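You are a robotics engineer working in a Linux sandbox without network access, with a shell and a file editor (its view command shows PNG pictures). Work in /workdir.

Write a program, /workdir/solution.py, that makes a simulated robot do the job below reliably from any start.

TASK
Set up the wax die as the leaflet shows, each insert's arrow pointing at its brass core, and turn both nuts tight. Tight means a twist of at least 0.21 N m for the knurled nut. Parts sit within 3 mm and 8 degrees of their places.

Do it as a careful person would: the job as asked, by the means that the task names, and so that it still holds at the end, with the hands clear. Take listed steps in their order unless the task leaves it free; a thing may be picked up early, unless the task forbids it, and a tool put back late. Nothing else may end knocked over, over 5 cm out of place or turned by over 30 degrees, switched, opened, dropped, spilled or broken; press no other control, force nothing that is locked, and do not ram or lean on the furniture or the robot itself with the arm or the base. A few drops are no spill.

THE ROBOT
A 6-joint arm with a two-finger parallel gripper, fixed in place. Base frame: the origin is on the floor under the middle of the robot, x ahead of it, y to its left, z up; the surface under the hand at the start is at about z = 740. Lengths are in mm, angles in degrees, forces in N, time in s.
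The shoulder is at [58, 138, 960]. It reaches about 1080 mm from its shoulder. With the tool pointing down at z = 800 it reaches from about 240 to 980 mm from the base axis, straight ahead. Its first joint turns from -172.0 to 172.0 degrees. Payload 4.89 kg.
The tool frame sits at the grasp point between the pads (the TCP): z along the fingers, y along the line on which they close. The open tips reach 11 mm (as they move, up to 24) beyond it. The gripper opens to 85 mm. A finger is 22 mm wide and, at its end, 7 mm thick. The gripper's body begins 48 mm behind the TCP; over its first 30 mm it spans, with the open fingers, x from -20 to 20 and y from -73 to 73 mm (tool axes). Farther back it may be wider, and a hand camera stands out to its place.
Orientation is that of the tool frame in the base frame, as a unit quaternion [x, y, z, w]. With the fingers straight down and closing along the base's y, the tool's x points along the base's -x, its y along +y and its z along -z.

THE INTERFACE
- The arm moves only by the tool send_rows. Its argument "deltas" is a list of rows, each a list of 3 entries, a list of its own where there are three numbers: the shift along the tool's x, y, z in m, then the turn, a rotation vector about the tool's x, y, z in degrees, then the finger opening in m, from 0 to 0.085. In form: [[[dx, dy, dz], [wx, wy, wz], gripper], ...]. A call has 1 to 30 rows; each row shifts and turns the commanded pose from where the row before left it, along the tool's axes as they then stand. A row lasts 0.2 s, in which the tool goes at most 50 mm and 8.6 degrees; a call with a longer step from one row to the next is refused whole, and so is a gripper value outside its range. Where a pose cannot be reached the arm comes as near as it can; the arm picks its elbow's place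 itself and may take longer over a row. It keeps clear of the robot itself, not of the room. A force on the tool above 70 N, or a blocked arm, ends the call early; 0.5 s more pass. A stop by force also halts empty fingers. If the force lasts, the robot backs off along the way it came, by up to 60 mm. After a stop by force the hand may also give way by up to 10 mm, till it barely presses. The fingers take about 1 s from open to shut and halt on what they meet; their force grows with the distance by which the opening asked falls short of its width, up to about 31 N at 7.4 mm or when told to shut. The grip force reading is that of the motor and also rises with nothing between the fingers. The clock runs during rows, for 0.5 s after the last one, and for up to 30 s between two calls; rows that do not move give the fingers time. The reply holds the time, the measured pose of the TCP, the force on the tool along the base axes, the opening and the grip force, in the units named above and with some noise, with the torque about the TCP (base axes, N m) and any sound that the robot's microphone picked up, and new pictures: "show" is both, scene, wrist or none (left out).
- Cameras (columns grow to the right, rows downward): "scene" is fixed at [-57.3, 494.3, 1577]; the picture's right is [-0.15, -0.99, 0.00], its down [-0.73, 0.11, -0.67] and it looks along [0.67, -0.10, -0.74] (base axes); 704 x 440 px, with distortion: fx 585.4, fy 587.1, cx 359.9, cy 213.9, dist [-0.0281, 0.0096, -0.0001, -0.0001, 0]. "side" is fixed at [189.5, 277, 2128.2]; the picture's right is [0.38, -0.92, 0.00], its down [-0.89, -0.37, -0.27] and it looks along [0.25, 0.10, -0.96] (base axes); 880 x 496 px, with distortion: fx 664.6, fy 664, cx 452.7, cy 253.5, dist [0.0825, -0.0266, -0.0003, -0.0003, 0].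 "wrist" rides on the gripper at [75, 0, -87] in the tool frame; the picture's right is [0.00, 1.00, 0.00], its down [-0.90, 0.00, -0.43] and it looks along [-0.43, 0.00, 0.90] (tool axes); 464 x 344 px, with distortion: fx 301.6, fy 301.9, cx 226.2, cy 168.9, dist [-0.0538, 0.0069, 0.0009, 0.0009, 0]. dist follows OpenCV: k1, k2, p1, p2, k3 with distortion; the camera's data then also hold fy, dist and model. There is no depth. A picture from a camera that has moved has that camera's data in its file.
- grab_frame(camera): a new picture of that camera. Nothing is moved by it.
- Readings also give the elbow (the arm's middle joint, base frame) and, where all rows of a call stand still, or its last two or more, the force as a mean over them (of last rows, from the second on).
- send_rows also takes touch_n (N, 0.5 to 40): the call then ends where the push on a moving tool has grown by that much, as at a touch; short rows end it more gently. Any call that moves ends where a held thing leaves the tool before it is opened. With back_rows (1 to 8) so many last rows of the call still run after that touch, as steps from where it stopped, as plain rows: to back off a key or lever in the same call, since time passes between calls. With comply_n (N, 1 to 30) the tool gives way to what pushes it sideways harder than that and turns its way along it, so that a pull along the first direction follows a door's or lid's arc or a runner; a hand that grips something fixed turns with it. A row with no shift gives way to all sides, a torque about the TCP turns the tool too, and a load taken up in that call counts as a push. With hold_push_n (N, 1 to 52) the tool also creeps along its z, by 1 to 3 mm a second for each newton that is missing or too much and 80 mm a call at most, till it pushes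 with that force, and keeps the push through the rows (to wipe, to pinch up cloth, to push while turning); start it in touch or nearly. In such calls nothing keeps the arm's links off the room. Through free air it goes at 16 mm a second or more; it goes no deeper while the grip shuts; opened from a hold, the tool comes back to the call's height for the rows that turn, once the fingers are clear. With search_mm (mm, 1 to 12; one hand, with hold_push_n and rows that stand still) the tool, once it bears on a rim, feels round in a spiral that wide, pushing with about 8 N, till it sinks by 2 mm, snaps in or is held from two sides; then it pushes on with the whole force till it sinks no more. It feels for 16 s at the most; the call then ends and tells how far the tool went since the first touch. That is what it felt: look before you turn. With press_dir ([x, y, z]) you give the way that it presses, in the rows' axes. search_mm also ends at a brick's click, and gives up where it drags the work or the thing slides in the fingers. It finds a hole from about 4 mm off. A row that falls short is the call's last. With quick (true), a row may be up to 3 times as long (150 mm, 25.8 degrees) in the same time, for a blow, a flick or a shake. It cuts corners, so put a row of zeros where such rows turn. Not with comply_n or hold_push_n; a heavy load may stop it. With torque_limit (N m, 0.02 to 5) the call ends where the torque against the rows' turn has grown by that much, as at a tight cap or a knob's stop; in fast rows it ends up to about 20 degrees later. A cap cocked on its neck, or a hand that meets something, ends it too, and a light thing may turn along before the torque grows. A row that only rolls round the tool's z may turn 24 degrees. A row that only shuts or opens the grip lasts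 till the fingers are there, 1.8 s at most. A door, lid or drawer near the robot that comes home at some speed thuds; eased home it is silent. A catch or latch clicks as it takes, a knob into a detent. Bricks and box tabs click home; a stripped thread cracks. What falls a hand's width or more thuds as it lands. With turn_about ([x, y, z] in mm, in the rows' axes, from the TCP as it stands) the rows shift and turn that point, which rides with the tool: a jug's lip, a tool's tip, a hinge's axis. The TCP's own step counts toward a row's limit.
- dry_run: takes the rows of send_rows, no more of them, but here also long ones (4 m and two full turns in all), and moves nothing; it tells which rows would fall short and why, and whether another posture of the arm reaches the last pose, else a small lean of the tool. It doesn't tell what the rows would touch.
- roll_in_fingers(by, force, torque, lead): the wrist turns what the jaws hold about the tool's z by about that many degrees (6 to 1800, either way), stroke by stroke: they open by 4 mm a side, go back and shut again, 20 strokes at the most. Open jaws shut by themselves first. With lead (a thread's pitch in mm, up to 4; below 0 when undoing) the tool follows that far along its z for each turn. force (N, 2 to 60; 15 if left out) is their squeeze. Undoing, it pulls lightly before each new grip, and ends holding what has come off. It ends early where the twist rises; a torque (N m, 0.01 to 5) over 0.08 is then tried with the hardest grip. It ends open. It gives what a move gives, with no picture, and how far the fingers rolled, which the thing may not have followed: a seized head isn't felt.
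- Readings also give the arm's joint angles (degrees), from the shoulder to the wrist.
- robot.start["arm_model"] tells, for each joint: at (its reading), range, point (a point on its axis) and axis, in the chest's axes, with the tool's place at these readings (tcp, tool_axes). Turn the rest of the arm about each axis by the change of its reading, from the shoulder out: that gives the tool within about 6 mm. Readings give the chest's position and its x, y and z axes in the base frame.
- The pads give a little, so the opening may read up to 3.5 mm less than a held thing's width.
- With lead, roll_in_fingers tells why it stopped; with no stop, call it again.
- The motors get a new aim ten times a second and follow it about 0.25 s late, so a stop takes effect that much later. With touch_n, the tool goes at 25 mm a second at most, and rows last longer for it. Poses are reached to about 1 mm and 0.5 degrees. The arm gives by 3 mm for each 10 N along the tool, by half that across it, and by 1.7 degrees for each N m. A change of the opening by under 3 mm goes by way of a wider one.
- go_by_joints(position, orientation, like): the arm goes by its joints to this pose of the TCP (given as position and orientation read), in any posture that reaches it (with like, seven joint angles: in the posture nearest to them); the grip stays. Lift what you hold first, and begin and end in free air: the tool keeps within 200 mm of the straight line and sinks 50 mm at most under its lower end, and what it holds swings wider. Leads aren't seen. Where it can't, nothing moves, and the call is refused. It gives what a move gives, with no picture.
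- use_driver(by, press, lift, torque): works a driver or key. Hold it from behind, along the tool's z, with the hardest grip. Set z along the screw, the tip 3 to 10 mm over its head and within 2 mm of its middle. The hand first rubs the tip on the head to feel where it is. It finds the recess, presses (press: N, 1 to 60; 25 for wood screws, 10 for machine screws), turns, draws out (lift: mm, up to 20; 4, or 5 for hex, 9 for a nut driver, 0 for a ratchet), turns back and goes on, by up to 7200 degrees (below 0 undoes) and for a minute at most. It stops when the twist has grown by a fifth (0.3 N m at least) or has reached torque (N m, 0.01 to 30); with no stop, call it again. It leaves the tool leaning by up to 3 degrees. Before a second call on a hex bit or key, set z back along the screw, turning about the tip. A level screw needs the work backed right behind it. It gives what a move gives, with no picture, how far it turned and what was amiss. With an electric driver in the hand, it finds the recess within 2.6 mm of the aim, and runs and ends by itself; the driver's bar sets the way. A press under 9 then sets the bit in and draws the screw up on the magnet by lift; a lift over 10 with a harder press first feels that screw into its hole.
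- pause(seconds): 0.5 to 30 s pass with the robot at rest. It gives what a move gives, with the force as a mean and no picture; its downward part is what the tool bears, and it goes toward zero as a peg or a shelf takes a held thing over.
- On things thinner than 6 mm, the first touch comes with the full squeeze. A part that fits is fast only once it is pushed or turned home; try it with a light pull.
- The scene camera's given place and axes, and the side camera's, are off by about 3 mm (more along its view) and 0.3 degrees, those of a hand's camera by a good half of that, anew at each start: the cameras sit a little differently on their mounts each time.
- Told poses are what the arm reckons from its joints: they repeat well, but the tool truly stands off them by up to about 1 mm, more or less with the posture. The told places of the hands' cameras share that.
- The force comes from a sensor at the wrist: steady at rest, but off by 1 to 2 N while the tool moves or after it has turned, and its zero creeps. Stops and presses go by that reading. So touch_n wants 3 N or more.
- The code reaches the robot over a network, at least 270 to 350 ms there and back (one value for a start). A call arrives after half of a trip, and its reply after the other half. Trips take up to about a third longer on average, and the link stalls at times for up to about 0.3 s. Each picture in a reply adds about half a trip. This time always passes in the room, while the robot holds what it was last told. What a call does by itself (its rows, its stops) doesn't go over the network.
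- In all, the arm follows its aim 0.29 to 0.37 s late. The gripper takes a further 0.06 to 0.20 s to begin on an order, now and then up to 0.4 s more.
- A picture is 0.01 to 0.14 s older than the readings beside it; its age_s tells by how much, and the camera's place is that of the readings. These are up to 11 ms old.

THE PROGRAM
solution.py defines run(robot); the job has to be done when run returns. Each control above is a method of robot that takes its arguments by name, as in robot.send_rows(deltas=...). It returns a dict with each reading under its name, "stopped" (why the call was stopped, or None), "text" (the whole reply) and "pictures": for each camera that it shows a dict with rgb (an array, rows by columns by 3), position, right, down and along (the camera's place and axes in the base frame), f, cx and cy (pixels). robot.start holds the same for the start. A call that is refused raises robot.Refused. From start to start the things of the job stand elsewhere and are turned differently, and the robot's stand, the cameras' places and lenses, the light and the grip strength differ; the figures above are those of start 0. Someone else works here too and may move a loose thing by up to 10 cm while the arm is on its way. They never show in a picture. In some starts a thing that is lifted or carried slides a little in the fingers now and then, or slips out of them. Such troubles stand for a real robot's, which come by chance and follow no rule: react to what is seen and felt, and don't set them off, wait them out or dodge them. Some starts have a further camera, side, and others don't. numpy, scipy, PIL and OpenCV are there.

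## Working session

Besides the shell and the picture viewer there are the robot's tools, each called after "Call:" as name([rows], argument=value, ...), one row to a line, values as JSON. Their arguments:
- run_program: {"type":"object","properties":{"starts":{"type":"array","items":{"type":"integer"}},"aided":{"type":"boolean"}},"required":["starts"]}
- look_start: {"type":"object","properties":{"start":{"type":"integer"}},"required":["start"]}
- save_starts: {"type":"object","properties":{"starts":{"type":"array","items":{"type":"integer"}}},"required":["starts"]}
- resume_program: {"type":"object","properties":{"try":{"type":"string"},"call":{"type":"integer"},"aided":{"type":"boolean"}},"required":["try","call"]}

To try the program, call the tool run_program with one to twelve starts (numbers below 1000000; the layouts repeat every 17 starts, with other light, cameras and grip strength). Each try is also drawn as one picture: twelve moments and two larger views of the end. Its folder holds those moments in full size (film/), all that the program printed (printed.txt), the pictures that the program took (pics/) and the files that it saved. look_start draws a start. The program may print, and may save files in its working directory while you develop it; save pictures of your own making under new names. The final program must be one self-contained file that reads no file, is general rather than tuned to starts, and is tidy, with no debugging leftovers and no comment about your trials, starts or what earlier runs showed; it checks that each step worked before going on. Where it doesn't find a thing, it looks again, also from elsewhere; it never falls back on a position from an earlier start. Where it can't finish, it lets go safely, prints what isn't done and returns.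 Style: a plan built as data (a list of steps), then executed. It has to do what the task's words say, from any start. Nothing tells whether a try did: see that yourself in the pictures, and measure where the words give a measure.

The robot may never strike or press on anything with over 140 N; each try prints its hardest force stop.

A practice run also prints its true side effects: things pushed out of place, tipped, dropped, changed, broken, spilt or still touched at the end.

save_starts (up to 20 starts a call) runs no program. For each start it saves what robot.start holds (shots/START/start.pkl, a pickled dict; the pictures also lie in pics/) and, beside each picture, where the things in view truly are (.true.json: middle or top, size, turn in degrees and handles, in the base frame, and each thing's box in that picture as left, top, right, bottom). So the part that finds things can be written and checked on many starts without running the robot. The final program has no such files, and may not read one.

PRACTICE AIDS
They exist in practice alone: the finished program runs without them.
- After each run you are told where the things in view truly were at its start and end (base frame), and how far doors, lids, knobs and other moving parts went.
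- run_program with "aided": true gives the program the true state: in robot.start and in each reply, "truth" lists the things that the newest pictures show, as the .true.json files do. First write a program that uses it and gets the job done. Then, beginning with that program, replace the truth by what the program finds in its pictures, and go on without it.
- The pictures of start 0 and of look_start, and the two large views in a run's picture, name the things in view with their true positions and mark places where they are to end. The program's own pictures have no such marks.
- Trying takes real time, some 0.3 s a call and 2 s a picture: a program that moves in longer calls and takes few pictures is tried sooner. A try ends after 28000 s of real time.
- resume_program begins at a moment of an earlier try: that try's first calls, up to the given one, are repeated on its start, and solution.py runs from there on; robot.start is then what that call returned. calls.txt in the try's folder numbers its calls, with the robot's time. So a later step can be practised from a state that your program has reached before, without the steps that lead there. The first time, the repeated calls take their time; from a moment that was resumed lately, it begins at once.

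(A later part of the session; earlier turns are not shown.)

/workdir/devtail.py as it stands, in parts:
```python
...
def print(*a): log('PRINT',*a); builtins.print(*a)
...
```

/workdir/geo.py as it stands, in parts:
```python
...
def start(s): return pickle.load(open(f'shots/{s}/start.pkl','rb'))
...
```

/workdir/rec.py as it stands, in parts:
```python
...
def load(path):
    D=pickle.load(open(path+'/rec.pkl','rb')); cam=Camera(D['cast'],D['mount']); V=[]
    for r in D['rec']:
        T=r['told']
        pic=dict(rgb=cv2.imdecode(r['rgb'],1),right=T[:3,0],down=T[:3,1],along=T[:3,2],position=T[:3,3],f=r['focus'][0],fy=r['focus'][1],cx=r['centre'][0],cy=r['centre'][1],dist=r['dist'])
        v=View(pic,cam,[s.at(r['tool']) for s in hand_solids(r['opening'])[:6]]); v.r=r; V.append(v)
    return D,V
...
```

```bash
cd /workdir && cat src/50_bench.py src/60_eyes.py
```

```text
# ---------------------------------------------------------------- what is where, and how to get at it

CRUISE_Z = BENCH_Z + 78     # nothing on the mat stands higher than this, less a margin
BELIEVED = 0.42             # score from which a part counts as recognised
SURE = 0.55


@dataclass
class Grasp:
    hand: np.ndarray        # pose of the tool at the part
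    part: Thing
    width: float
    opening: float
    gap: float              # between the fingertips and what the part rests on
    cost: float = 0.0
    stand: np.ndarray = None    # pose to stand the part in first, where it can't go straight to its seat


class Bench:
    """The things on the bench as last seen, and the planning of poses among them."""

    def __init__(self, arm, die, leaflet):
        self.arm = arm
        self.die = die
        self.leaflet = leaflet
        self.block = None
        self.mat = None
        self.loose = []
        self.fitted = []
        self.clutter = []

    @property
    def facing(self):
        """The yaw at which the hand camera looks toward the leaflet."""
        return bearing(self.die.pose[:3, 1])

    def floors(self):
        floors = dict.fromkeys(self.die.solids()[:2], 0)
        floors.update({part.solids()[0]: 0 for part in self.fitted if part.kind is UPPER_HALF})
        if self.block:
            floors[self.block.solids()[0]] = BLOCK_HOLE_DEPTH
        return floors

    def fixtures(self):
        return [solid for thing in (self.die, self.block, *self.fitted) if thing for solid in thing.solids()]

    def leaflet_solids(self):
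        return [solid.at(self.leaflet) for solid in LEAFLET_SOLIDS]

    def obstacles(self, without=None):
        parts = [solid for part in self.loose if part is not without for solid in part.solids()]
        return self.fixtures() + self.leaflet_solids() + parts + self.clutter

    def lacks(self, kind):
        """Whether some part of this kind isn't yet surely accounted for."""
        sure = self.fitted + [part for part in self.loose if part.score > SURE]
        return sum(part.kind is kind for part in sure) < kind.count

    def forget(self, point, radius=12.0):
        self.loose = [part for part in self.loose if apart(part.pose, pose_of(point)) > radius]
        self.clutter = [solid for solid in self.clutter if apart(solid.pose, pose_of(point)) > radius + 8]

    def note(self, part):
        self.forget(part.middle)
        self.loose.append(part)

    def note_fitted(self, part):
        self.forget(part.middle)
        self.fitted.append(part)
        if sum(other.kind is part.kind for other in self.fitted) == part.kind.count:
            self.loose = [other for other in self.loose if other.kind is not part.kind]

    def strain(self, hand):
        """A cost for hand poses that lean or that turn the camera toward the leaflet."""
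        yaw, lean = yaw_and_lean(hand[:3, :3])
        return (wrap(yaw - self.facing) / 70) ** 2 + np.linalg.norm(lean) / 10 + (np.linalg.norm(lean) / 30) ** 2

    def viewpoint(self, target, mount, yaw, distance, slant):
        """A hand pose from which the camera sees a target about `slant` degrees from straight above."""
        obstacles = self.obstacles() + [Solid((5000, 5000, 70), (0, 0, BENCH_Z))]
        sideways = np.cross(self.arm.outward(target), EZ)
        options = product((0, -20, 20, -40, 40), range(0, 51, 6), (0, 25, 50, 100))
        for swerve, lean, extra in sorted(options, key=lambda o: abs(o[0]) / 2 + o[1] + o[2] / 3):
            rotation = hand_rotation(yaw + swerve, sideways * lean)
            sight = turn(-max(slant - lean, 10) * EY) @ EZ
            hand = pose_of(target - rotation @ (mount + sight * (distance + extra)), rotation)
            if clearance(apply(hand, hand_points(85)), obstacles) > 15 and self.arm.reaches(hand):
                return hand
        raise Trouble(f"the place {np.round(target[:2])} can't be looked at")

    def route(self, goal, load=np.empty((0, 3))):
        """Waypoints to a goal: up, across, down; by way of the open front of the bench if need be."""
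        points = np.vstack([hand_points(85), hand_points(round(self.arm.reading["opening"])), load])
        tall = self.leaflet_solids()

        def raised(pose):
            return shifted(pose, max(0, CRUISE_Z - apply(pose, points)[:, 2].min()) * EZ)

        def room(way):
            stations = [s for a, b in zip(way, way[1:]) for s in self.arm.path(a, b, 30)]
            if not all(self.arm.reaches(s, caution=0.2) for s in stations[::2]):
                return -np.inf
            swept = np.vstack([apply(s, points) for s in stations])
            return min(clearance(swept, tall, 12), swept[:, 2].min() - CRUISE_Z + 18)

        start, end = raised(self.arm.pose), raised(goal)
        front = -self.die.pose[:3, 1] * (1, 1, 0)
        ways = [[start, end]] + [[start, shifted(start, by), shifted(end, by), end]
                                 for by in (30 * EZ, 60 * front + 20 * EZ, 140 * front + 30 * EZ)]
        way = next((w for w in ways if room(w) >= 12), None) or max(ways, key=room)
        return way + [goal]

    def placing(self, in_hand, width, poses, least=0.5, without=None):
        """The cheapest (cost, hand pose) that brings a held part to one of the poses, or None."""
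        obstacles = self.obstacles(without) + [Solid((5000, 5000, 20), (0, 0, BENCH_Z - 10))]
        points = np.vstack([hand_points(width), hand_points(width + 5)])
        options = []
        for pose in poses:
            hand = pose @ inv(in_hand)
            room = clearance(apply(hand, points), obstacles, 4)
            if room > least:
                options.append((self.strain(hand) + 3 * (4 - room), hand))
        options.sort(key=lambda option: option[0])
        return next((o for o in options if self.arm.reaches(o[1]) and self.arm.reaches(shifted(o[1], 80 * EZ))), None)

    def grasps(self, part, pitches):
        """The grasps of a part that leave the fingers room, cheapest first."""
        floor = float(surface_under(part.middle, self.floors()))
        obstacles = [s for s in self.obstacles(part) if s.corners()[:, 2].max() > floor + 1]
        result = []
        for (end, hold, closing, width, penalty), pitch in product(pinches(part), pitches):
            across = unit(np.cross(closing, -EZ))
            rotation = turn(pitch * closing) @ np.c_[across, closing, np.cross(across, closing)]
            low_side = -np.sign(rotation[2, 0]) * (pitch != 0)
            for aside, deep in ((0, 6), (3, 6), (5, 5), (7, 4), (8, 3), (8.7, 2.3), (9.3, 1.8)):
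                hand = pose_of(hold - rotation @ (low_side * aside, 0, tip_reach(width) - deep), rotation)
                gap = apply(hand, hand_points(width))[:, 2].min() - floor
                if gap > 0.6:
                    break
            else:
                continue
            for spare in (12, 6):
                points = apply(hand, np.vstack([hand_points(width), hand_points(width + spare)]))
                room = clearance(points, obstacles, 7)
                if room > 1.2:
                    cost = self.strain(hand) + (7 - room) ** 2 / 3 + (12 - spare) / 4 + aside / 4 + penalty
                    result.append(Grasp(hand, end, width, width + spare, gap, cost))
        return sorted(result, key=lambda grasp: grasp.cost)

    def reachable(self, grasp):
        return self.arm.reaches(grasp.hand) and self.arm.reaches(shifted(grasp.hand, 80 * EZ), caution=0.6)

    def direct_grasp(self, part, seats):
        """A grasp from straight above with which the part can go right to its seat, or None."""
        for grasp in self.grasps(part, [0]) if part.tilt < 12 else ():
            if self.reachable(grasp) and self.placing(inv(grasp.hand) @ part.pose, grasp.width, seats, without=part):
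                return grasp
        return None

    def staging_grasp(self, part, spot):
        """A grasp with which the part can be stood on a free spot, or else at least be laid down there."""
        best = None
        for grasp in self.grasps(part, range(-60, 61, 10)):
            if best and (grasp.cost >= best.cost or part.tilt < 12):
                break
            if not self.reachable(grasp):
                continue
            held, in_hand = grasp.part, inv(grasp.hand) @ grasp.part.pose
            axis, across = held.pose[:3, 2], np.cross(grasp.hand[:3, 1], EZ)
            aims = [EZ] if held.tilt < 135 else [across, -across]
            for aims, penalty in ((aims, 0), ([axis], 40)):
                poses = [pose for aim in aims for pose in resting_poses(held, swing(axis, aim), spot)]
                placing = self.placing(in_hand, grasp.width, poses, without=part)
                if placing:
                    grasp.cost, grasp.stand = grasp.cost + placing[0] + penalty, placing[1] @ in_hand
                    best = grasp if best is None or grasp.cost < best.cost else best
                    break
        return best

    def free_spots(self):
        """Spots on the mat in easy reach with room around them, the best first."""
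        obstacles = self.obstacles()
        spots = apply(self.die.pose, list(product(range(-300, 301, 30), range(-300, -89, 30), [0])))
        spots[:, 2] = BENCH_Z

        def merit(spot):
            room = min(clearance(spot[None], obstacles, 130), self.mat.depth(spot))
            return room - abs(np.hypot(*spot[:2]) - 620) / 5 - apart(pose_of(spot), self.die.pose) / 20

        return sorted(spots, key=merit, reverse=True)


def pinches(part):
    """The ways to pinch a part: (part as it will be held, point held, closing direction, width, cost)."""
    kind, axis = part.kind, part.pose[:3, 2]
    upright, on_end = part.tilt < 12, not 12 <= part.tilt <= 168
    if not kind.is_round:
        ways = [(part.pose[:3, i], kind.size[i]) for i in (0, 1) if kind.size[i] < 70 and abs(part.pose[2, i]) < 0.6]
    elif on_end:
        ways = [(part.pose[:3, :3] @ turn(yaw * EZ) @ EY, kind.size[0]) for yaw in range(0, 180, 10)]
    else:
        ways = [(unit(np.cross(axis, EZ)), kind.size[0])]
    ends = [part]
    if kind.reversible and part.tilt > 60:
        ends.append(part.moved_to(part.pose @ pose_of(rotation=turn(180 * EX))))
    if upright:
        heights = [(kind.height / 2 - kind.bite + 6, 0), (kind.height / 2 - 0.5, 12)]
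    else:
        heights = [(-2 if part.tilt > 135 and kind is not BUSH else min(kind.height / 2 - 6, 7), 0)]
    result = []
    for end, (closing, width), side, (height, cost) in product(ends, ways, (1, -1), heights):
        off_core = -1.5 if kind is INSERT and width > 15 and upright else 0
        result.append((end, apply(end.pose, (0, off_core, height)), side * closing, width, cost))
    if abs(axis[2]) < 0.2:
        result += [(part, part.middle, side * axis, kind.height, 0) for side in (1, -1)]
    return result


def resting_poses(part, righting, spot):
    """Poses, at all yaws, in which a part turned by a rotation vector touches the bench at a spot."""
    rotation = turn(righting) @ part.pose[:3, :3]
    position = spot - part.moved_to(pose_of(rotation=rotation)).lowest() * EZ
    return [pose_of(position, turn(yaw * EZ) @ rotation) for yaw in range(0, 360, 20)]


# ---------------------------------------------------------------- looking round

class Eyes:
    """Takes the pictures and keeps the bench up to date."""

    def __init__(self, robot, arm):
        self.robot = robot
        self.arm = arm
        self.wrist = Camera()
        self.mount = local(arm.pose, robot.start["pictures"]["wrist"]["position"])
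        self.bench = None
        self.hints = []     # doubtful sightings of parts

    def snap(self):
        """A view from the hand camera, placed by the tool's pose so that the two agree."""
        picture = self.robot.grab_frame(camera="wrist")["pictures"]["wrist"]
        picture = dict(picture, position=apply(self.arm.pose, self.mount))
        fingers = hand_solids(self.arm.reading["opening"])[:6]
        return View(picture, self.wrist, [solid.at(self.arm.pose) for solid in fingers])

    def fixed_views(self):
        names = [name for name in self.robot.start["pictures"] if name != "wrist"]
        return [View(self.robot.grab_frame(camera=name)["pictures"][name], Camera()) for name in names]

    def look_from(self, hand):
        self.arm.opening = 85.0
        self.arm.move_freely(*self.bench.route(hand), still=2)
        return self.snap()

    def look_at(self, target, swerve=0.0, distance=165.0, slant=35.0):
        return self.look_from(self.bench.viewpoint(target, self.mount, self.bench.facing + swerve, distance, slant))

    def find_die(self):
        """Finds the die and the leaflet roughly, from the fixed cameras or else from high above."""
        views = [View(picture, Camera()) for picture in self.robot.start["pictures"].values()]
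        for heading in (60, 30, 0, -30, None):
            score, pose, view = max(((*find_pattern([v], DIE_PATTERN, range(0, 180, 5), (600, 200), 700), v)
                                     for v in views), key=lambda found: found[0])
            if score > 0.3:
                break
            if heading is None:
                raise Trouble("the lower die half is nowhere to be seen")
            height = max(self.arm.pose[2, 3], BENCH_Z + 340)
            self.arm.move_freely(shifted(self.arm.pose, (height - self.arm.pose[2, 3]) * EZ),
                                 pose_of(turn(heading * EZ) @ (600, 0, height), hand_rotation(heading)), still=2)
            views = self.fixed_views() + [self.snap()]
        if pose[:3, 1] @ self.arm.outward(pose[:3, 3]) < 0:
            pose = pose @ pose_of(rotation=turn(180 * EZ))
        self.bench = Bench(self.arm, Thing(DIE, shifted(pose, DIE.height / 2 * EZ)), pose @ pose_of(130 * EY))
        self.find_leaflet([view])

    def find_leaflet(self, views):
        die = self.bench.die.pose
        score, pose = find_pattern(views, LEAFLET_PATTERN, bearing(die[:3, 0]) + np.arange(-15, 16),
                                   apply(die, 160 * EY), 400)
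        if score > 0.4 and apart(pose, die) < 350:
            self.bench.leaflet = pose

    def calibrate(self):
        """Measures the die from all round, and with it how the hand camera sits on its mount."""
        bench = self.bench

        def view_from(along, height, swerve):
            place = apply(bench.die.pose, along * EX) * (1, 1, 0) + (BENCH_Z + height) * EZ
            return self.look_from(pose_of(place, hand_rotation(bench.facing + swerve)))

        views = [view_from(0, 200, 0)]
        _, pose = find_pattern(views, DIE_PATTERN, bench.facing + np.arange(-100, -79, 2), bench.die.middle, 200)
        bench.die = fit(Thing(DIE, shifted(pose, DIE.height / 2 * EZ)), views, (5, 5, 2, 0.1, 0.1, 3),
                        (6, 4, 2, 1), top_only=True)
        bench.die.pose[2, 3] = BENCH_Z + DIE.height / 2
        views += [view_from(*station) for station in
                  ((0, 180, 90), (0, 110, 90), (-45, 115, 0), (45, 115, 0), (0, 110, -90), (0, 130, -160))]
        bench.die = fit(bench.die, views, (5, 5, 0.1, 0.15, 0.15, 3), (4, 3, 2, 1, 0.8),
                        top_only=True, camera=self.wrist)
        if edge_support(bench.die, views, top_only=True) < 0.6:
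            raise Trouble("the lower die half could not be measured")
        face = bench.die.on_top(np.array(list(product(range(-60, 61, 5), range(-20, 21, 5)))))
        self.wrist.cast = np.median(np.vstack([view.read(view.tint(), face) for view in views]), 0)
        return views

    def survey(self, extra_views=(), shift=0.0):
        """Looks over the whole mat and notes every loose part and the clutter."""
        bench = self.bench
        stations = [(u, -190) for u in (400, 130, -140, -410)] + [(u, 50) for u in (-410, -230, -50, 130, 380)]
        views = []
        for u, v in stations:
            try:
                views.append(self.look_at(apply(bench.die.pose, (u + shift, v, -15)), shift / 3, 350, 20))
            except Trouble as trouble:
                print(f"Survey: {trouble}")
        views += extra_views
        self.find_leaflet(views)
        score, pose = find_pattern(views, BLOCK_PATTERN, range(0, 180, 4), bench.die.middle, 520)
        if score > 0.4:
            block = Thing(BLOCK, shifted(pose, BLOCK.height / 2 * EZ))
            bench.block = fit(block, views, (5, 5, 0.3, 0.1, 0.1, 3), (5, 3, 2), top_only=True)
        bench.loose, bench.clutter, self.hints = [], [], []
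        bench.mat = Mat(views, bench.die.middle, bench.obstacles())
        self.take_stock(views, PARTS)
        for view in views:
            for place in self.on_mat(sightings(view, "steel", 30, 700, 8), view):
                if clearance(place[None], bench.obstacles()) > 3 and not hidden(
                        place[None], view.eye, [s.grown(4) for s in bench.obstacles()])[0]:
                    bench.clutter.append(cylinder(28, 16, place))

    def look_round(self, kind, place):
        """Seeks a part in the surroundings of the place where it was last known to be."""
        target = np.array([*place[:2], BENCH_Z + 15])
        self.take_stock([self.look_at(target, swerve, 330, 25) for swerve in (-70, 0, 70)], [kind])

    def on_mat(self, places, view):
        """Those of the places that lie on the mat and aren't pictures on the leaflet."""
        return [place for place in places if self.bench.mat.depth(place) > 0
                and clearance(np.linspace(place, view.eye, 40), self.bench.leaflet_solids()) > 0]

    def leads(self, kind, views):
        """Distinct places where something not yet known looks like a part of this kind."""
        a, b, c = sorted(kind.size)
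        least = 0.3 * (b * c if kind in (NUT, UPPER_HALF) else a * b)
        known = [solid for part in self.bench.fitted + self.bench.loose if part.kind.colour == kind.colour
                 for solid in part.solids()]
        places = []
        for view in views:
            for place in self.on_mat(sightings(view, kind.colour, least, 2.5 * b * c, 0.7 * kind.height), view):
                if all(np.linalg.norm(place - p) > 14 for p in places) and not hidden(place[None], view.eye, known)[0]:
                    places.append(place)
        return places

    def nooks(self):
        """Places all over the die and the block, against which a part may not stand out."""
        pattern = np.array(list(product(range(-110, 111, 44), (-44, 0, 44))))
        return [place for thing in (self.bench.die, self.bench.block) if thing for place in thing.on_top(pattern)]

    def sighted(self, kind, place, views, tumbles):
        """What the best views of a place make of a part there."""
        bench = self.bench
        around = place + np.r_[np.eye(3), -np.eye(3)] * 12
        seen = [view for view in views if view.read(view.free, around).min() > 0.5
                and angle(view.eye - place, EZ) < 58 and hidden(around, view.eye, bench.fixtures()).mean() < 0.9]
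        if not (seen and tumbles):
            return Thing(kind, pose_of(place))
        seen = sorted(seen, key=lambda view: -view.scale(place))[:3]
        return recognise(kind, place, seen, bench.floors(), bench.fixtures(), tumbles)

    def take_stock(self, views, kinds):
        """Notes the parts that the views show, the plainest first; doubtful ones become hints."""
        bench = self.bench
        for in_the_open, upright in product((True, False), repeat=2):
            found = [self.sighted(kind, place, views, UPRIGHT if upright else kind.tumbles)
                     for kind in kinds if bench.lacks(kind)
                     for place in (self.leads(kind, views) if in_the_open else self.nooks())]
            for part in sorted(found, key=lambda part: -part.score):
                if bench.mat.depth(part.middle) < 10 or part.overlaps(bench.fitted + bench.loose):
                    continue
                if part.score > BELIEVED and bench.lacks(part.kind):
                    bench.note(part)
                elif part.score > 0.15:
                    self.hints.append(part)

    def inspect(self, guess):
        """Looks closely at a part from two sides. Gives it as it is now, or None, and the views."""
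        bench, kind = self.bench, guess.kind
        distance = 215 if kind is UPPER_HALF else 165

        def near(place):
            part = recognise(kind, place, views, bench.floors(), bench.fixtures(), UPRIGHT)
            if part.score > 0.7 or not kind.tumbles:
                return part
            tumbled = recognise(kind, place, views, bench.floors(), bench.fixtures(), kind.tumbles)
            return tumbled if tumbled.score > part.score + 0.05 else part

        views = [self.look_at(guess.middle, swerve, distance) for swerve in (-45, 45)]
        found = near(guess.middle)
        if found.score > 0.2 and (found.score < SURE or found.tilt > 12):
            views.append(self.look_at(found.middle, 0, distance, slant=15))
            found = near(found.middle)
        bench.loose = [part for part in bench.loose if part is not guess]
        rivals = [part for part in bench.loose if part.kind is not kind and part.score > found.score]
        if found.score < BELIEVED or found.overlaps(bench.fitted + rivals):
            return None, views
        bench.note(found)
        return found, views

    def find(self, kind, preference):
        """A loose part of this kind, with close views of it. Looks further afield if none is where it was."""
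        for shift in (0, 90, -90, None):
            tried = []
            while len(tried) < 6:
                guesses = sorted((part for part in self.bench.loose if part.kind is kind), key=preference)
                guesses += sorted((part for part in self.hints if part.kind is kind and not part.overlaps(tried)),
                                  key=lambda part: -part.score)
                if not guesses:
                    break
                guess = guesses[0]
                tried.append(guess)
                found, views = self.inspect(guess)
                if guess.score > BELIEVED and not (found and apart(found.pose, guess.pose) < 15):
                    print(f"The {kind.name} isn't where it was; looking round")
                    self.look_round(kind, guess.middle)
                elif found:
                    return found, views
            if shift is not None:
                print(f"No {kind.name} in sight; looking over the whole bench")
                self.survey(shift=shift)
        raise Missing(f"no loose {kind.name} is to be seen")
```

```bash
cd /workdir && cat src/70_job.py; cat devtail.py; cat build.sh
```

```text
# ---------------------------------------------------------------- handling the parts

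TIGHT = 0.21                # N m
WELL_TIGHT = 0.3
THREAD_PITCH = 1.25


@dataclass(frozen=True)
class Seat:
    """Where a part belongs. Heights count from the face of the lower die half."""
    kind: Kind
    place: tuple            # along and across the die
    mouth: float            # height at which the part's foot begins to engage
    foot: float             # height of its foot when it is home
    sunk: float = 0.0       # length of it that is then hidden
    thread: float = 0.0     # length of the last stretch, over which it has to be screwed
    yaws: tuple = tuple(range(0, 360, 10))


class Fitter:
    """Carries out the steps of the plan."""

    def __init__(self, robot):
        self.robot = robot
        self.arm = Arm(robot)
        self.eyes = Eyes(robot, self.arm)
        self.held = None    # the part in the hand, posed in the tool frame
        self.grasp = None   # how it was taken

    @property
    def bench(self):
        return self.eyes.bench

    def homes(self, seat):
        """The poses in which a part sits properly in its seat."""
        die = self.bench.die.pose
        if seat.kind is BUSH:
            half = next(part for part in self.bench.fitted if part.kind is UPPER_HALF)
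            die = shifted(die, (half.middle - die[:3, 3]) * (1, 1, 0))
        middle = (*seat.place, DIE.height / 2 + seat.foot + seat.kind.height / 2)
        return [die @ pose_of(middle, turn(yaw * EZ)) for yaw in seat.yaws]

    def carried(self):
        return self.held.moved_to(self.arm.pose @ self.held.pose)

    def hand_over(self, pose, height):
        """The hand pose that holds the part some way above a pose."""
        return shifted(pose, height * EZ) @ inv(self.held.pose)

    def has_hold(self, width):
        return -4.5 < self.arm.reading["opening"] - width < 2.5

    def check_grip(self):
        if not self.has_hold(self.grasp.width):
            raise Trouble(f"the {self.held.kind.name} isn't in the fingers as it should be")

    def carry_to(self, hand):
        load = np.vstack([solid.skin(10) for solid in self.held.solids()])
        self.arm.move_freely(*self.bench.route(hand, load), pace=30, still=2)
        self.check_grip()

    def let_go(self):
        """Opens the fingers a little and takes them straight up, clear of everything on the mat."""
        arm = self.arm
        if arm.opening == 0:
            arm.grip(arm.reading["opening"] + 6, still=4)
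        self.held = None
        lowest = apply(arm.pose, hand_points(round(arm.opening)))[:, 2].min()
        if lowest < CRUISE_Z:
            arm.move(shifted(arm.pose, (CRUISE_Z - lowest) * EZ), pace=6, still=0)

    def free_spot(self):
        """A spot on the mat that a fresh look shows to be empty."""
        taken = []
        for spot in self.bench.free_spots():
            if len(taken) < 8 and all(np.linalg.norm(spot - other) > 70 for other in taken):
                view = self.eyes.look_at(spot, distance=220, slant=20)
                if (view.read(view.maps["mat"], spot + Solid((90, 90, 0)).skin(3)) > 0.3).mean() > 0.985:
                    return spot
                taken.append(spot)
        raise Trouble("there is no free spot on the mat")

    def pick_up(self, grasp, views):
        arm, bench, part = self.arm, self.bench, grasp.part
        top = max(solid.corners()[:, 2].max() for solid in part.solids())
        above = shifted(grasp.hand, (top + 12 - apply(grasp.hand, hand_points(grasp.width))[:, 2].min()) * EZ)
        arm.opening = grasp.opening
        arm.move_freely(*bench.route(shifted(above, 15 * EZ)), still=3)
        view = self.eyes.snap()
        if edge_support(part, [view], bench.fixtures()) < 0.45 * edge_support(part, views, bench.fixtures()):
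            raise Trouble(f"the {part.kind.name} has moved")
        arm.move_freely(above, pace=5, still=0, touch_n=6)
        arm.settle(above, 20 * EZ)
        close_to_floor = grasp.gap < 2.5
        if arm.lower(arm.pose[2, 3] - grasp.hand[2, 3] - 4 * close_to_floor, 3, 5):
            raise Trouble(f"the fingers met something on the way down to the {part.kind.name}")
        if close_to_floor and arm.lower(4 + grasp.gap + 3, 0.5, 3):
            arm.lift(1)
        arm.grip(0, still=4)
        self.held, self.grasp = Thing(part.kind, inv(arm.pose) @ part.pose), grasp
        self.held.pose[1, 3] = 0
        bench.forget(part.middle)
        self.check_grip()
        arm.lift(part.sunk + 6, 4)

    def look_at_held(self):
        """Measures anew how the part hangs between the pads; it may have slid."""
        view, hand, part = self.eyes.snap(), self.arm.pose, self.carried()
        pads = apply(hand, 18 * EZ)
        closing = np.abs(self.held.pose[1, :3]) > 0.7
        slack = np.r_[np.where(closing, 0.25, (0.6, 0.6, 1.2)), np.where(closing, 1.0, 0.3)]

        def trial(sag, aside, tip):
            slide = pose_of(pads - sag * EZ + aside * hand[:3, 0], turn(tip * hand[:3, 1])) @ pose_of(-pads)
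            seen = fit(part.moved_to(slide @ part.pose), [view], slack, (2, 1.2, 0.8))
            seen.score = edge_support(seen, [view]) - sag / 60 - abs(aside) / 25 - abs(tip) / 100
            return seen

        sags = range(0, 11, 2)
        best = best_scored(trial(sag, 0, 0) for sag in sags)
        if best.score < 0.6:
            best = best_scored(trial(*slide) for slide in product(sags, (0, -3, 3), (0, -7, 7, -14, 14)))
        self.held = best.moved_to(inv(hand) @ best.pose)

    def stand(self, pose):
        """Sets the held part down on the mat in the given pose."""
        self.carry_to(self.hand_over(pose, 16))
        self.arm.lower(24, 0.8, 3)
        self.check_grip()
        self.bench.note(Thing(self.held.kind, pose, score=1.0))
        self.let_go()

    def put_aside(self):
        part = self.carried()
        for righting, spot in product((swing(part.pose[:3, 2], EZ), 0 * EZ), self.bench.free_spots()[:5]):
            placing = self.bench.placing(self.held.pose, self.grasp.width, resting_poses(part, righting, spot))
            if placing:
                return self.stand(placing[1] @ self.held.pose)
        raise Trouble("there is no room on the mat")

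    def fetch(self, seat):
        """Takes up a part for a seat. One that is awkward to get at, or in the way, first goes to a free spot."""
        bench, homes = self.bench, self.homes(seat)
        for _ in range(6):
            part, views = self.eyes.find(seat.kind, lambda p: (bench.direct_grasp(p, homes) is None) / 4 - p.score)
            grasp = bench.direct_grasp(part, homes) or bench.staging_grasp(part, self.free_spot())
            for neighbour in list(bench.loose):
                if grasp is None and neighbour is not part and apart(neighbour.pose, part.pose) < 70:
                    neighbour, views = self.eyes.inspect(neighbour)
                    grasp = neighbour and bench.staging_grasp(neighbour, self.free_spot())
            if grasp is None:
                raise Trouble(f"the {seat.kind.name} can't be gripped where it is")
            self.pick_up(grasp, views)
            if grasp.stand is None:
                return
            self.stand(grasp.stand)
        raise Trouble(f"the {seat.kind.name} won't stand upright")

    def engage(self, seat):
        """Lowers the held part into its seat, or as far as its thread."""
        arm = self.arm
        placing = self.bench.placing(self.held.pose, self.grasp.width, self.homes(seat), least=-1.5)
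        if placing is None:
            raise Trouble(f"there is no room for the fingers at the seat of the {seat.kind.name}")
        home, travel = placing[1] @ self.held.pose, seat.mouth - seat.foot

        def proud():
            self.check_grip()
            return self.carried().middle[2] - home[2, 3] - seat.thread

        for search in (2, 3, 4):
            self.carry_to(self.hand_over(home, travel + 16))
            height = arm.pose[2, 3]
            self.look_at_held()
            arm.settle(self.hand_over(home, travel + 6), apply(self.held.pose, -seat.kind.height / 2 * EZ))
            arm.lower(proud() + 6, 1.0, 6)
            if proud() > 5:
                arm.move(still=10, hold_push_n=9, search_mm=search)
            if proud() < 5:
                return
            arm.lift(height - arm.pose[2, 3], 4)
        raise Trouble(f"the {seat.kind.name} won't go in")

    def run_down(self, degrees):
        """Spins the nut between the fingers down its stud, by an angle or until it bears."""
        arm, self.held = self.arm, None
        while degrees > 20:
            arm.reading = self.robot.roll_in_fingers(by=min(degrees, 1800), force=25, torque=TIGHT, lead=THREAD_PITCH)
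            arm.opening = arm.reading["opening"]
            degrees -= max(arm.reading["fingers rolled"], 200)
            if arm.reading["stopped"]:
                return

    def seated(self, seat):
        """The part as a fresh look shows it in its seat, or None."""
        home = self.homes(seat)[0]
        expected = Thing(seat.kind, home, seat.sunk)
        others = self.bench.die.solids() + [solid for part in self.bench.fitted for solid in part.solids()
                                            if part.kind is not seat.kind or apart(part.pose, home) > 5]
        for swerves in ((-40, 40), (-75, 0, 75)):
            views = [self.eyes.look_at(home[:3, 3], swerve, 190, 28) for swerve in swerves]
            trials = [fit(expected.moved_to(shifted(home, rise * EZ)), views, (1, 1, 4, 1, 1, 2), (4, 3, 2, 1), others)
                      for rise in {0, seat.thread}]
            for trial in trials:
                trial.score = edge_support(trial, views, others) + top_colour(trial, views) / 4
            part = best_scored(trials)
            if seat.kind is INSERT:
                part = with_arrow(part, views)
            error = inv(home) @ part.pose
            error[2, 3] -= np.clip(error[2, 3], 0, seat.thread)
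            if part.score > 0.7 and np.linalg.norm(error[:3, 3]) < 2.5 and np.linalg.norm(rotvec_of(error[:3, :3])) < 6:
                return part
            if part.score < 0.5:
                break
        return None

    def recover(self):
        """Frees the hand after a mishap: sets down what it holds, or looks for what it has lost.

        Tells whether a lost part has been found again.
        """
        if self.held:
            self.arm.move(still=5)
            if self.has_hold(self.grasp.width):
                try:
                    self.put_aside()
                except Trouble as trouble:
                    print(f"While setting it aside, {trouble}")
        lost = self.held and self.carried()
        self.let_go()
        for place in (self.grasp.part.middle, lost.middle) if lost else ():
            self.eyes.look_round(lost.kind, place)
            if not self.bench.lacks(lost.kind):
                return True
        return False

    def get_ready(self):
        self.eyes.find_die()
        self.eyes.survey(self.eyes.calibrate())

    def fit_part(self, seat):
        """Brings a part into its seat and sees that it is there."""
        setbacks = 0
        for _ in range(14):
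            try:
                self.fetch(seat)
                self.engage(seat)
                if seat.thread:
                    self.run_down(360 * seat.thread / THREAD_PITCH)
                self.let_go()
                setbacks += 1
            except Missing:
                raise
            except Trouble as trouble:
                print(f"Trying again: {trouble}")
                setbacks += not self.recover()
            part = self.seated(seat)
            if part:
                self.bench.note_fitted(part)
                return
            if setbacks == 2:
                setbacks = 0
                self.eyes.survey()
        raise Trouble(f"the {seat.kind.name} could not be fitted")

    def wrench(self, nut):
        """One stroke on a nut with the hardest grip; gives the highest twist that it bore.

        The wrist's reading drifts as the hand turns, so it is first taken empty at both ends of the stroke.
        """
        arm, stroke, step = self.arm, 72, 3
        place = nut.middle + (NUT.height / 2 - 10 + tip_reach(NUT.size[0])) * EZ
        start, end = (pose_of(place, hand_rotation(self.bench.facing + side * stroke / 2)) for side in (1, -1))
        arm.opening = NUT.size[0] + 10
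        if apart(arm.pose, nut.pose) > 3 or arm.pose[2, 3] > place[2] + 10:
            arm.move_freely(*self.bench.route(shifted(end, 25 * EZ)), still=3)
            arm.move_freely(end, pace=3, still=0, touch_n=6)
        empty = []
        for hand in (end, start):
            arm.move_freely(hand)
            empty.append(np.mean([arm.roll(0) for _ in range(2)]))
        arm.settle(start)
        arm.grip(0, still=4)
        twists, highest = [0.0], 0.0
        for drift in np.linspace(empty[1], empty[0], stroke // step + 1)[1:]:
            if highest >= WELL_TIGHT or not self.has_hold(NUT.size[0]):
                break
            twists.append(arm.roll(step) - drift)
            highest = max(highest, np.mean(twists[-2:]))
        arm.grip(NUT.size[0] + 10, still=4)
        return highest

    def tighten(self, seat):
        """Turns a nut until it is well tight, or until it is tight and the pads can give it no more."""
        home = self.homes(seat)[0]
        nut = min(self.bench.fitted, key=lambda part: apart(part.pose, home))
        twists = []
        for _ in range(14):
            twists.append(self.wrench(nut))
            if twists[-1] >= WELL_TIGHT or sum(twist >= TIGHT for twist in twists) >= 4:
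                break
            if twists[-1] < 0.08:
                self.run_down(360)
                nut.pose[2, 3] = max(home[2, 3], nut.middle[2] - THREAD_PITCH)
        self.let_go()
        if max(twists) < TIGHT:
            raise Trouble(f"the nut took only {max(twists):.2f} N m")
        print(f"Nut tightened to {max(twists):.2f} N m")

    def check_over(self, *seats):
        for seat in seats:
            part = self.seated(seat)
            if part is None or part.middle[2] > self.homes(seat)[0][2, 3] + 2.5:
                raise Trouble(f"a {seat.kind.name} is not seen in its place")

    def withdraw(self):
        """Leaves the hand empty, open and well above the bench."""
        self.recover()
        self.arm.opening = 85.0
        if self.bench:
            rest = apply(self.bench.die.pose, (0, -200, 250))
            self.arm.move_freely(*self.bench.route(pose_of(rest, hand_rotation(self.bench.facing))))


# ---------------------------------------------------------------- the plan

CORE_SEATS = [Seat(CORE, (x, 0), mouth=0, foot=-14, sunk=14) for x in (-25, 25)]
INSERT_SEATS = [Seat(INSERT, (-25, -18.25), mouth=0, foot=-14, sunk=14, yaws=(0,)),
                Seat(INSERT, (25, 18.25), mouth=0, foot=-14, sunk=14, yaws=(180,))]
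DOWEL_SEATS = [Seat(DOWEL, place, mouth=0, foot=-14, sunk=14) for place in ((-47, 16), (47, -16))]
HALF_SEAT = Seat(UPPER_HALF, (0, 0), mouth=34, foot=0, yaws=(0, 180))
BUSH_SEAT = Seat(BUSH, (0, 0), mouth=16, foot=4, sunk=12)
NUT_SEATS = [Seat(NUT, (x, 0), mouth=34, foot=16, thread=7.5) for x in (-68, 68)]

PLAN = [
    ("measure the die and find the parts", Fitter.get_ready),
    ("fit the first ring core", Fitter.fit_part, CORE_SEATS[0]),
    ("fit the second ring core", Fitter.fit_part, CORE_SEATS[1]),
    ("fit the first head insert", Fitter.fit_part, INSERT_SEATS[0]),
    ("fit the second head insert", Fitter.fit_part, INSERT_SEATS[1]),
    ("fit the first guide dowel", Fitter.fit_part, DOWEL_SEATS[0]),
    ("fit the second guide dowel", Fitter.fit_part, DOWEL_SEATS[1]),
    ("fit the upper die half", Fitter.fit_part, HALF_SEAT),
    ("fit the nozzle bush", Fitter.fit_part, BUSH_SEAT),
    ("screw on the first nut", Fitter.fit_part, NUT_SEATS[0]),
    ("screw on the second nut", Fitter.fit_part, NUT_SEATS[1]),
    ("turn the first nut tight", Fitter.tighten, NUT_SEATS[0]),
    ("turn the second nut tight", Fitter.tighten, NUT_SEATS[1]),
    ("check the finished die", Fitter.check_over, HALF_SEAT, BUSH_SEAT, *NUT_SEATS),
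]


def run(robot):
    fitter = Fitter(robot)
    for index, (_, action, *seats) in enumerate(PLAN):
        try:
            action(fitter, *seats)
        except (Trouble, robot.Refused) as trouble:
            print(f"Stopping: {trouble}. Not done: {'; '.join(title for title, *_ in PLAN[index:])}.")
            break
    else:
        print("The wax die is set up and both nuts are tight.")
    try:
        fitter.withdraw()
    except (Trouble, robot.Refused) as trouble:
        print(f"The hand could not be taken away: {trouble}")


# ---- DEV
import pickle,time,traceback,builtins
np.set_printoptions(suppress=True,precision=2,linewidth=220)
_LOG=[];_REC=[];_S={}
def log(*a): _LOG.append(' '.join(str(x) for x in a))
def print(*a): log('PRINT',*a); builtins.print(*a)
def _t(th): return f"{th.kind.name.split()[-1]}{th.middle.round(1)} t{th.tilt:.1f} y{bearing(th.pose[:3,0]):.1f} s{th.score:.2f}"
def _p(P): return f"{P[:3,3].round(2)} r{rotvec_of(P[:3,:3]).round(1)}"
class _Robot:
    def __init__(s,r): s.r=r; s.start=r.start; s.Refused=r.Refused; s.n=0
    def __getattr__(s,name):
        def f(**kw):
            r=getattr(s.r,name)(**kw); s.n+=1; _S['n']=s.n
            if name=='grab_frame': _S['truth']=r.get('truth'); return r
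            extra=[l for l in r['text'].split('\n') if l.split(':')[0] not in('time','position','orientation','ft_force','mean force','ft_torque','opening','finger_force','joint angles','elbow',"joints allow a turn about the tool's z of",'chest position','chest axes')]
            o={k:v for k,v in kw.items() if k!='deltas'}
            log('   ' if o or extra else '     .',f"#{s.n} t{r['time']}",name[:4],o,r['position'],'F',r.get('mean force') or r['ft_force'],'M',r['ft_torque'],'o',r['opening'],r['finger_force'],' | '.join(extra).replace("the force on the tool changed by as much as was asked; the commanded pose now lies on the row's line, as far along as the tool got",'touch'))
            return r
        return f
def _wrap(cls,name,after=None,before=None):
    g=getattr(cls,name,None)
    if g is None: return
    def f(self,*a,**k):
        b=before(self,*a) if before else None
        r=g(self,*a,**k)
        if after: after(self,r,b,*a)
        return r
    setattr(cls,name,f)
def _dump(th): return None if th is None else (th.kind.name,th.pose.copy(),th.sunk,th.score)
def _snap(self,v,b):
    F=_S['F'];B=self.bench
    _REC.append(dict(n=_S['n'],rgb=cv2.imencode('.png',v.rgb)[1],told=v.told,focus=v.focus,centre=v.centre,dist=v.distortion,tool=self.arm.pose,opening=self.arm.reading['opening'],held=_dump(F.held),truth=_S.get('truth'),who=[f.name for f in traceback.extract_stack() if f.name!='f'][-8:-1],fitted=[_dump(t) for t in B.fitted] if B else [],loose=[_dump(t) for t in B.loose] if B else []))
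_wrap(Eyes,'snap',_snap)
_wrap(Eyes,'calibrate',lambda s,r,b:log('CALIB',_t(s.bench.die),s.wrist.mount,s.wrist.cast,edge_support(s.bench.die,r,top_only=True).round(2)))
def _stock(s): return '; '.join(_t(t) for t in s.bench.loose)+' hints '+'; '.join(_t(t) for t in sorted(s.hints,key=lambda t:-t.score)[:3])+f' ({len(s.hints)}) clutter {len(s.bench.clutter)}'
_wrap(Eyes,'survey',lambda s,r,b,*a:log('SURVEY',f'{time.process_time()-b:.0f}s',_stock(s)),lambda s,*a:time.process_time())
_wrap(Eyes,'look_round',lambda s,r,b,k,p:log('ROUND',f"#{_S['n']}",k.name,p.round(),'; '.join(_t(t) for t in s.bench.loose if t.kind is k),'TRUE',[(t['centre'],t['tilt']) for t in _S.get('truth') or [] if t['name']==k.name]))
_wrap(Eyes,'inspect',lambda s,r,b,g:log(' inspect',f"#{_S['n']}",_t(g),'->',r[0] and _t(r[0]),_tr(g.kind,(r[0] or g).middle)))
def _tr(kind,pos):
    T=[t for t in _S.get('truth') or [] if t['name']==kind.name]
    if not T: return ''
    t=min(T,key=lambda t:np.linalg.norm(t['centre']-pos)); return f"TRUE-est {(t['centre']-pos).round(1)} t{t['tilt']} y{t['yaw']}"
_wrap(Fitter,'pick_up',None,lambda s,g,v:log(' pick','yaw/lean',*[np.round(x) for x in yaw_and_lean(g.hand[:3,:3])],f'w{g.width} o{g.opening} gap{g.gap:.1f} cost{g.cost:.1f}','STAGE' if g.stand is not None else ''))
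_wrap(Fitter,'look_at_held',lambda s,r,b,*a:log(' held',f"#{_S['n']}",s.held.middle,'change',s.held.middle-b[:3,3],rotvec_of(s.held.pose[:3,:3]@b[:3,:3].T),f's{s.held.score:.2f}',_tr(s.held.kind,s.carried().middle)),lambda s,*a:s.held.pose.copy())
_wrap(Fitter,'let_go',None,lambda s,*a:s.held and log(' let go: foot in die',local(s.bench.die.pose,apply(s.carried().pose,-s.held.kind.height/2*EZ))-15*EZ))
_wrap(Fitter,'seated',lambda s,r,b,st,*a:log(' seated',r and f'{local(s.homes(st)[0],r.middle).round(1)} s{r.score:.2f}',_tr(st.kind,s.homes(st)[0][:3,3])))
_wrap(Fitter,'wrench',lambda s,r,b,*a:log(f' wrench {r:.2f}'))
def _step(title,act):
    def f(*a):
        log('STEP',title,f"#{_S.get('n')} cpu {time.process_time():.0f}"); _S['step']=title; return act(*a)
    return f
PLAN=[(t,_step(t,a),*r) for t,a,*r in PLAN]
_wrap(Fitter,'__init__',lambda s,*a:_S.update(F=s))
_run=run
def run(robot):
    t=time.time()
    try: _run(_Robot(robot))
    except Exception: print(traceback.format_exc()[-700:])
    finally:
        open('log.txt','w').write('\n'.join(_LOG)+'\n'); E=_S['F'].eyes;B=E.bench
        pickle.dump(dict(rec=_REC,mount=E.wrist.mount,cast=E.wrist.cast,die=B and B.die.pose,block=B and B.block and B.block.pose,leaflet=B and B.leaflet,start={k:v for k,v in robot.start.items()}),open('rec.pkl','wb'))
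        builtins.print(f'real {time.time()-t:.0f} cpu {time.process_time():.0f}')
#!/bin/bash
cd /workdir; cat src/*.py > solution.py; [ "$1" != final ] && cat devtail.py >> solution.py; [ -n "$2" ] && cat $2 >> solution.py; python3 -c "import solution"
```

```bash
cd /workdir && grep -h "roll" runs/010*/log.txt runs/010*/*/log.txt 2>/dev/null | head -5; ls runs | tail -20; grep -n "fingers rolled" -r src_v2 exp_nut.py | head
```

```text
    #419 t1194.4 roll {'by': 1800, 'force': 15, 'torque': 0.3, 'lead': 1.25} [570.7, 369.8, 820.4] F [0.28, 10.31, -11.78] M [-1.38, 0.09, 0.13] o 41.2 0.0 fingers rolled: 1060.0 | strokes: 7
    #420 t1258.5 roll {'by': 1800, 'force': 15, 'torque': 0.3, 'lead': 1.25} [571.1, 370.0, 818.4] F [-0.17, 9.86, -11.95] M [-1.29, 0.01, 0.14] o 41.2 0.0 fingers rolled: 900.0 | strokes: 6
    #421 t1294.2 roll {'by': 1800, 'force': 15, 'torque': 0.3, 'lead': 1.25} [571.0, 369.9, 818.0] F [0.3, 2.23, -2.24] M [-0.28, 0.03, 0.02] o 41.6 0.0 fingers rolled: 200.0 | strokes: 4 | stopped: the twist at the wrist rose to the torque asked for
    #464 t1461.1 roll {'by': 1800, 'force': 15, 'torque': 0.3, 'lead': 1.25} [667.0, 273.9, 820.0] F [0.15, 10.03, -11.12] M [-1.34, -0.02, 0.09] o 41.6 0.1 fingers rolled: 1070.0 | strokes: 7
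    #465 t1525.2 roll {'by': 1800, 'force': 15, 'torque': 0.3, 'lead': 1.25} [667.0, 273.6, 816.8] F [0.37, 10.27, -12.08] M [-1.36, 0.06, 0.11] o 41.2 0.0 fingers rolled: 900.0 | strokes: 6
006_start30
006_start32
006_start33
007_start0
008_start0
009_start0
010_start1
010_start10
010_start13
010_start15
010_start16
010_start3
010_start4
010_start5
010_start6
010_start7
010_start8
010_start9
011_start6
012_start15
```

```bash
cd /workdir && cat exp_nut.py | head -40; grep -n "roll" src_v2/70_job.py; python3 - <<'E'
import pickle
d=pickle.load(open('shots/0/start.pkl','rb')); print(d.keys())
E
```

```text
import numpy as np
def run(robot):
    out=[]
    p=np.array(robot.start['position'])
    def go(a,g,n=1,still=2,pic=False,**k):
        r=robot.send_rows(deltas=[[[0,0,0],[0,0,a],g]]*n+[[[0,0,0],[0,0,0],g]]*still,**(dict(show='wrist') if pic else {}),**k)
        s=f"{r['joint angles'][-1]:.0f}:{r['ft_torque'][2]:.2f}"
        if pic:
            t=[t for t in r['truth'] if t['name']=='knurled nut' and np.linalg.norm((t['centre']-p)[:2])<10]
            s+=f"/y{t[0]['yaw']:g}/o{r['opening']}" if t else '/?'
        if 'sound' in r['text'] or 'crack' in r['text']: s+=r['text'][-100:]
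        out.append(s); return r
    def flush(t): print(t,' '.join(out)); out.clear()
    r=go(0,.041)
    for i in range(5): go(-10,.041,3)
    flush('open back')
    go(0,0,1,4,True); go(10,0,12,pic=True); go(0,.041,1,4,True); go(-10,.041,12); flush('run')
    go(0,0,1,4,True)
    for i in range(5):
        r=go(1,0,28,pic=True,torque_limit=0.1)
        if r['stopped']: print(r['stopped']); break
    flush('to home')
    for i in range(24): go(1,0,2,pic=True)
    go(0,.041,1,4,True); flush('slow')
    for speed in (3,8,20):
        go(0,0,1,4,True)
        for lim in (.2,.25,.3,.35,.4,.5,.6):
            r=go(speed,0,60//speed,pic=True,torque_limit=lim); out.append(f"[{lim} {'STOP' if r['stopped'] else 'no'}]")
            r=go(0,.041,1,4); out.pop(); go(-r['joint angles'][-1]/10,.041,10); out.pop(); go(0,0,1,4); out.pop()
        flush(f'speed {speed}')
174:            self.arm.reading = self.robot.roll_in_fingers(by=1800, force=15, torque=TIGHTENING_TORQUE,
dict_keys(['stopped', 'text', 'time', 'position', 'orientation', 'ft_force', 'ft_torque', 'opening', 'finger_force', 'joint angles', 'elbow', 'chest position', 'chest axes', 'pictures', 'arm_model'])
```

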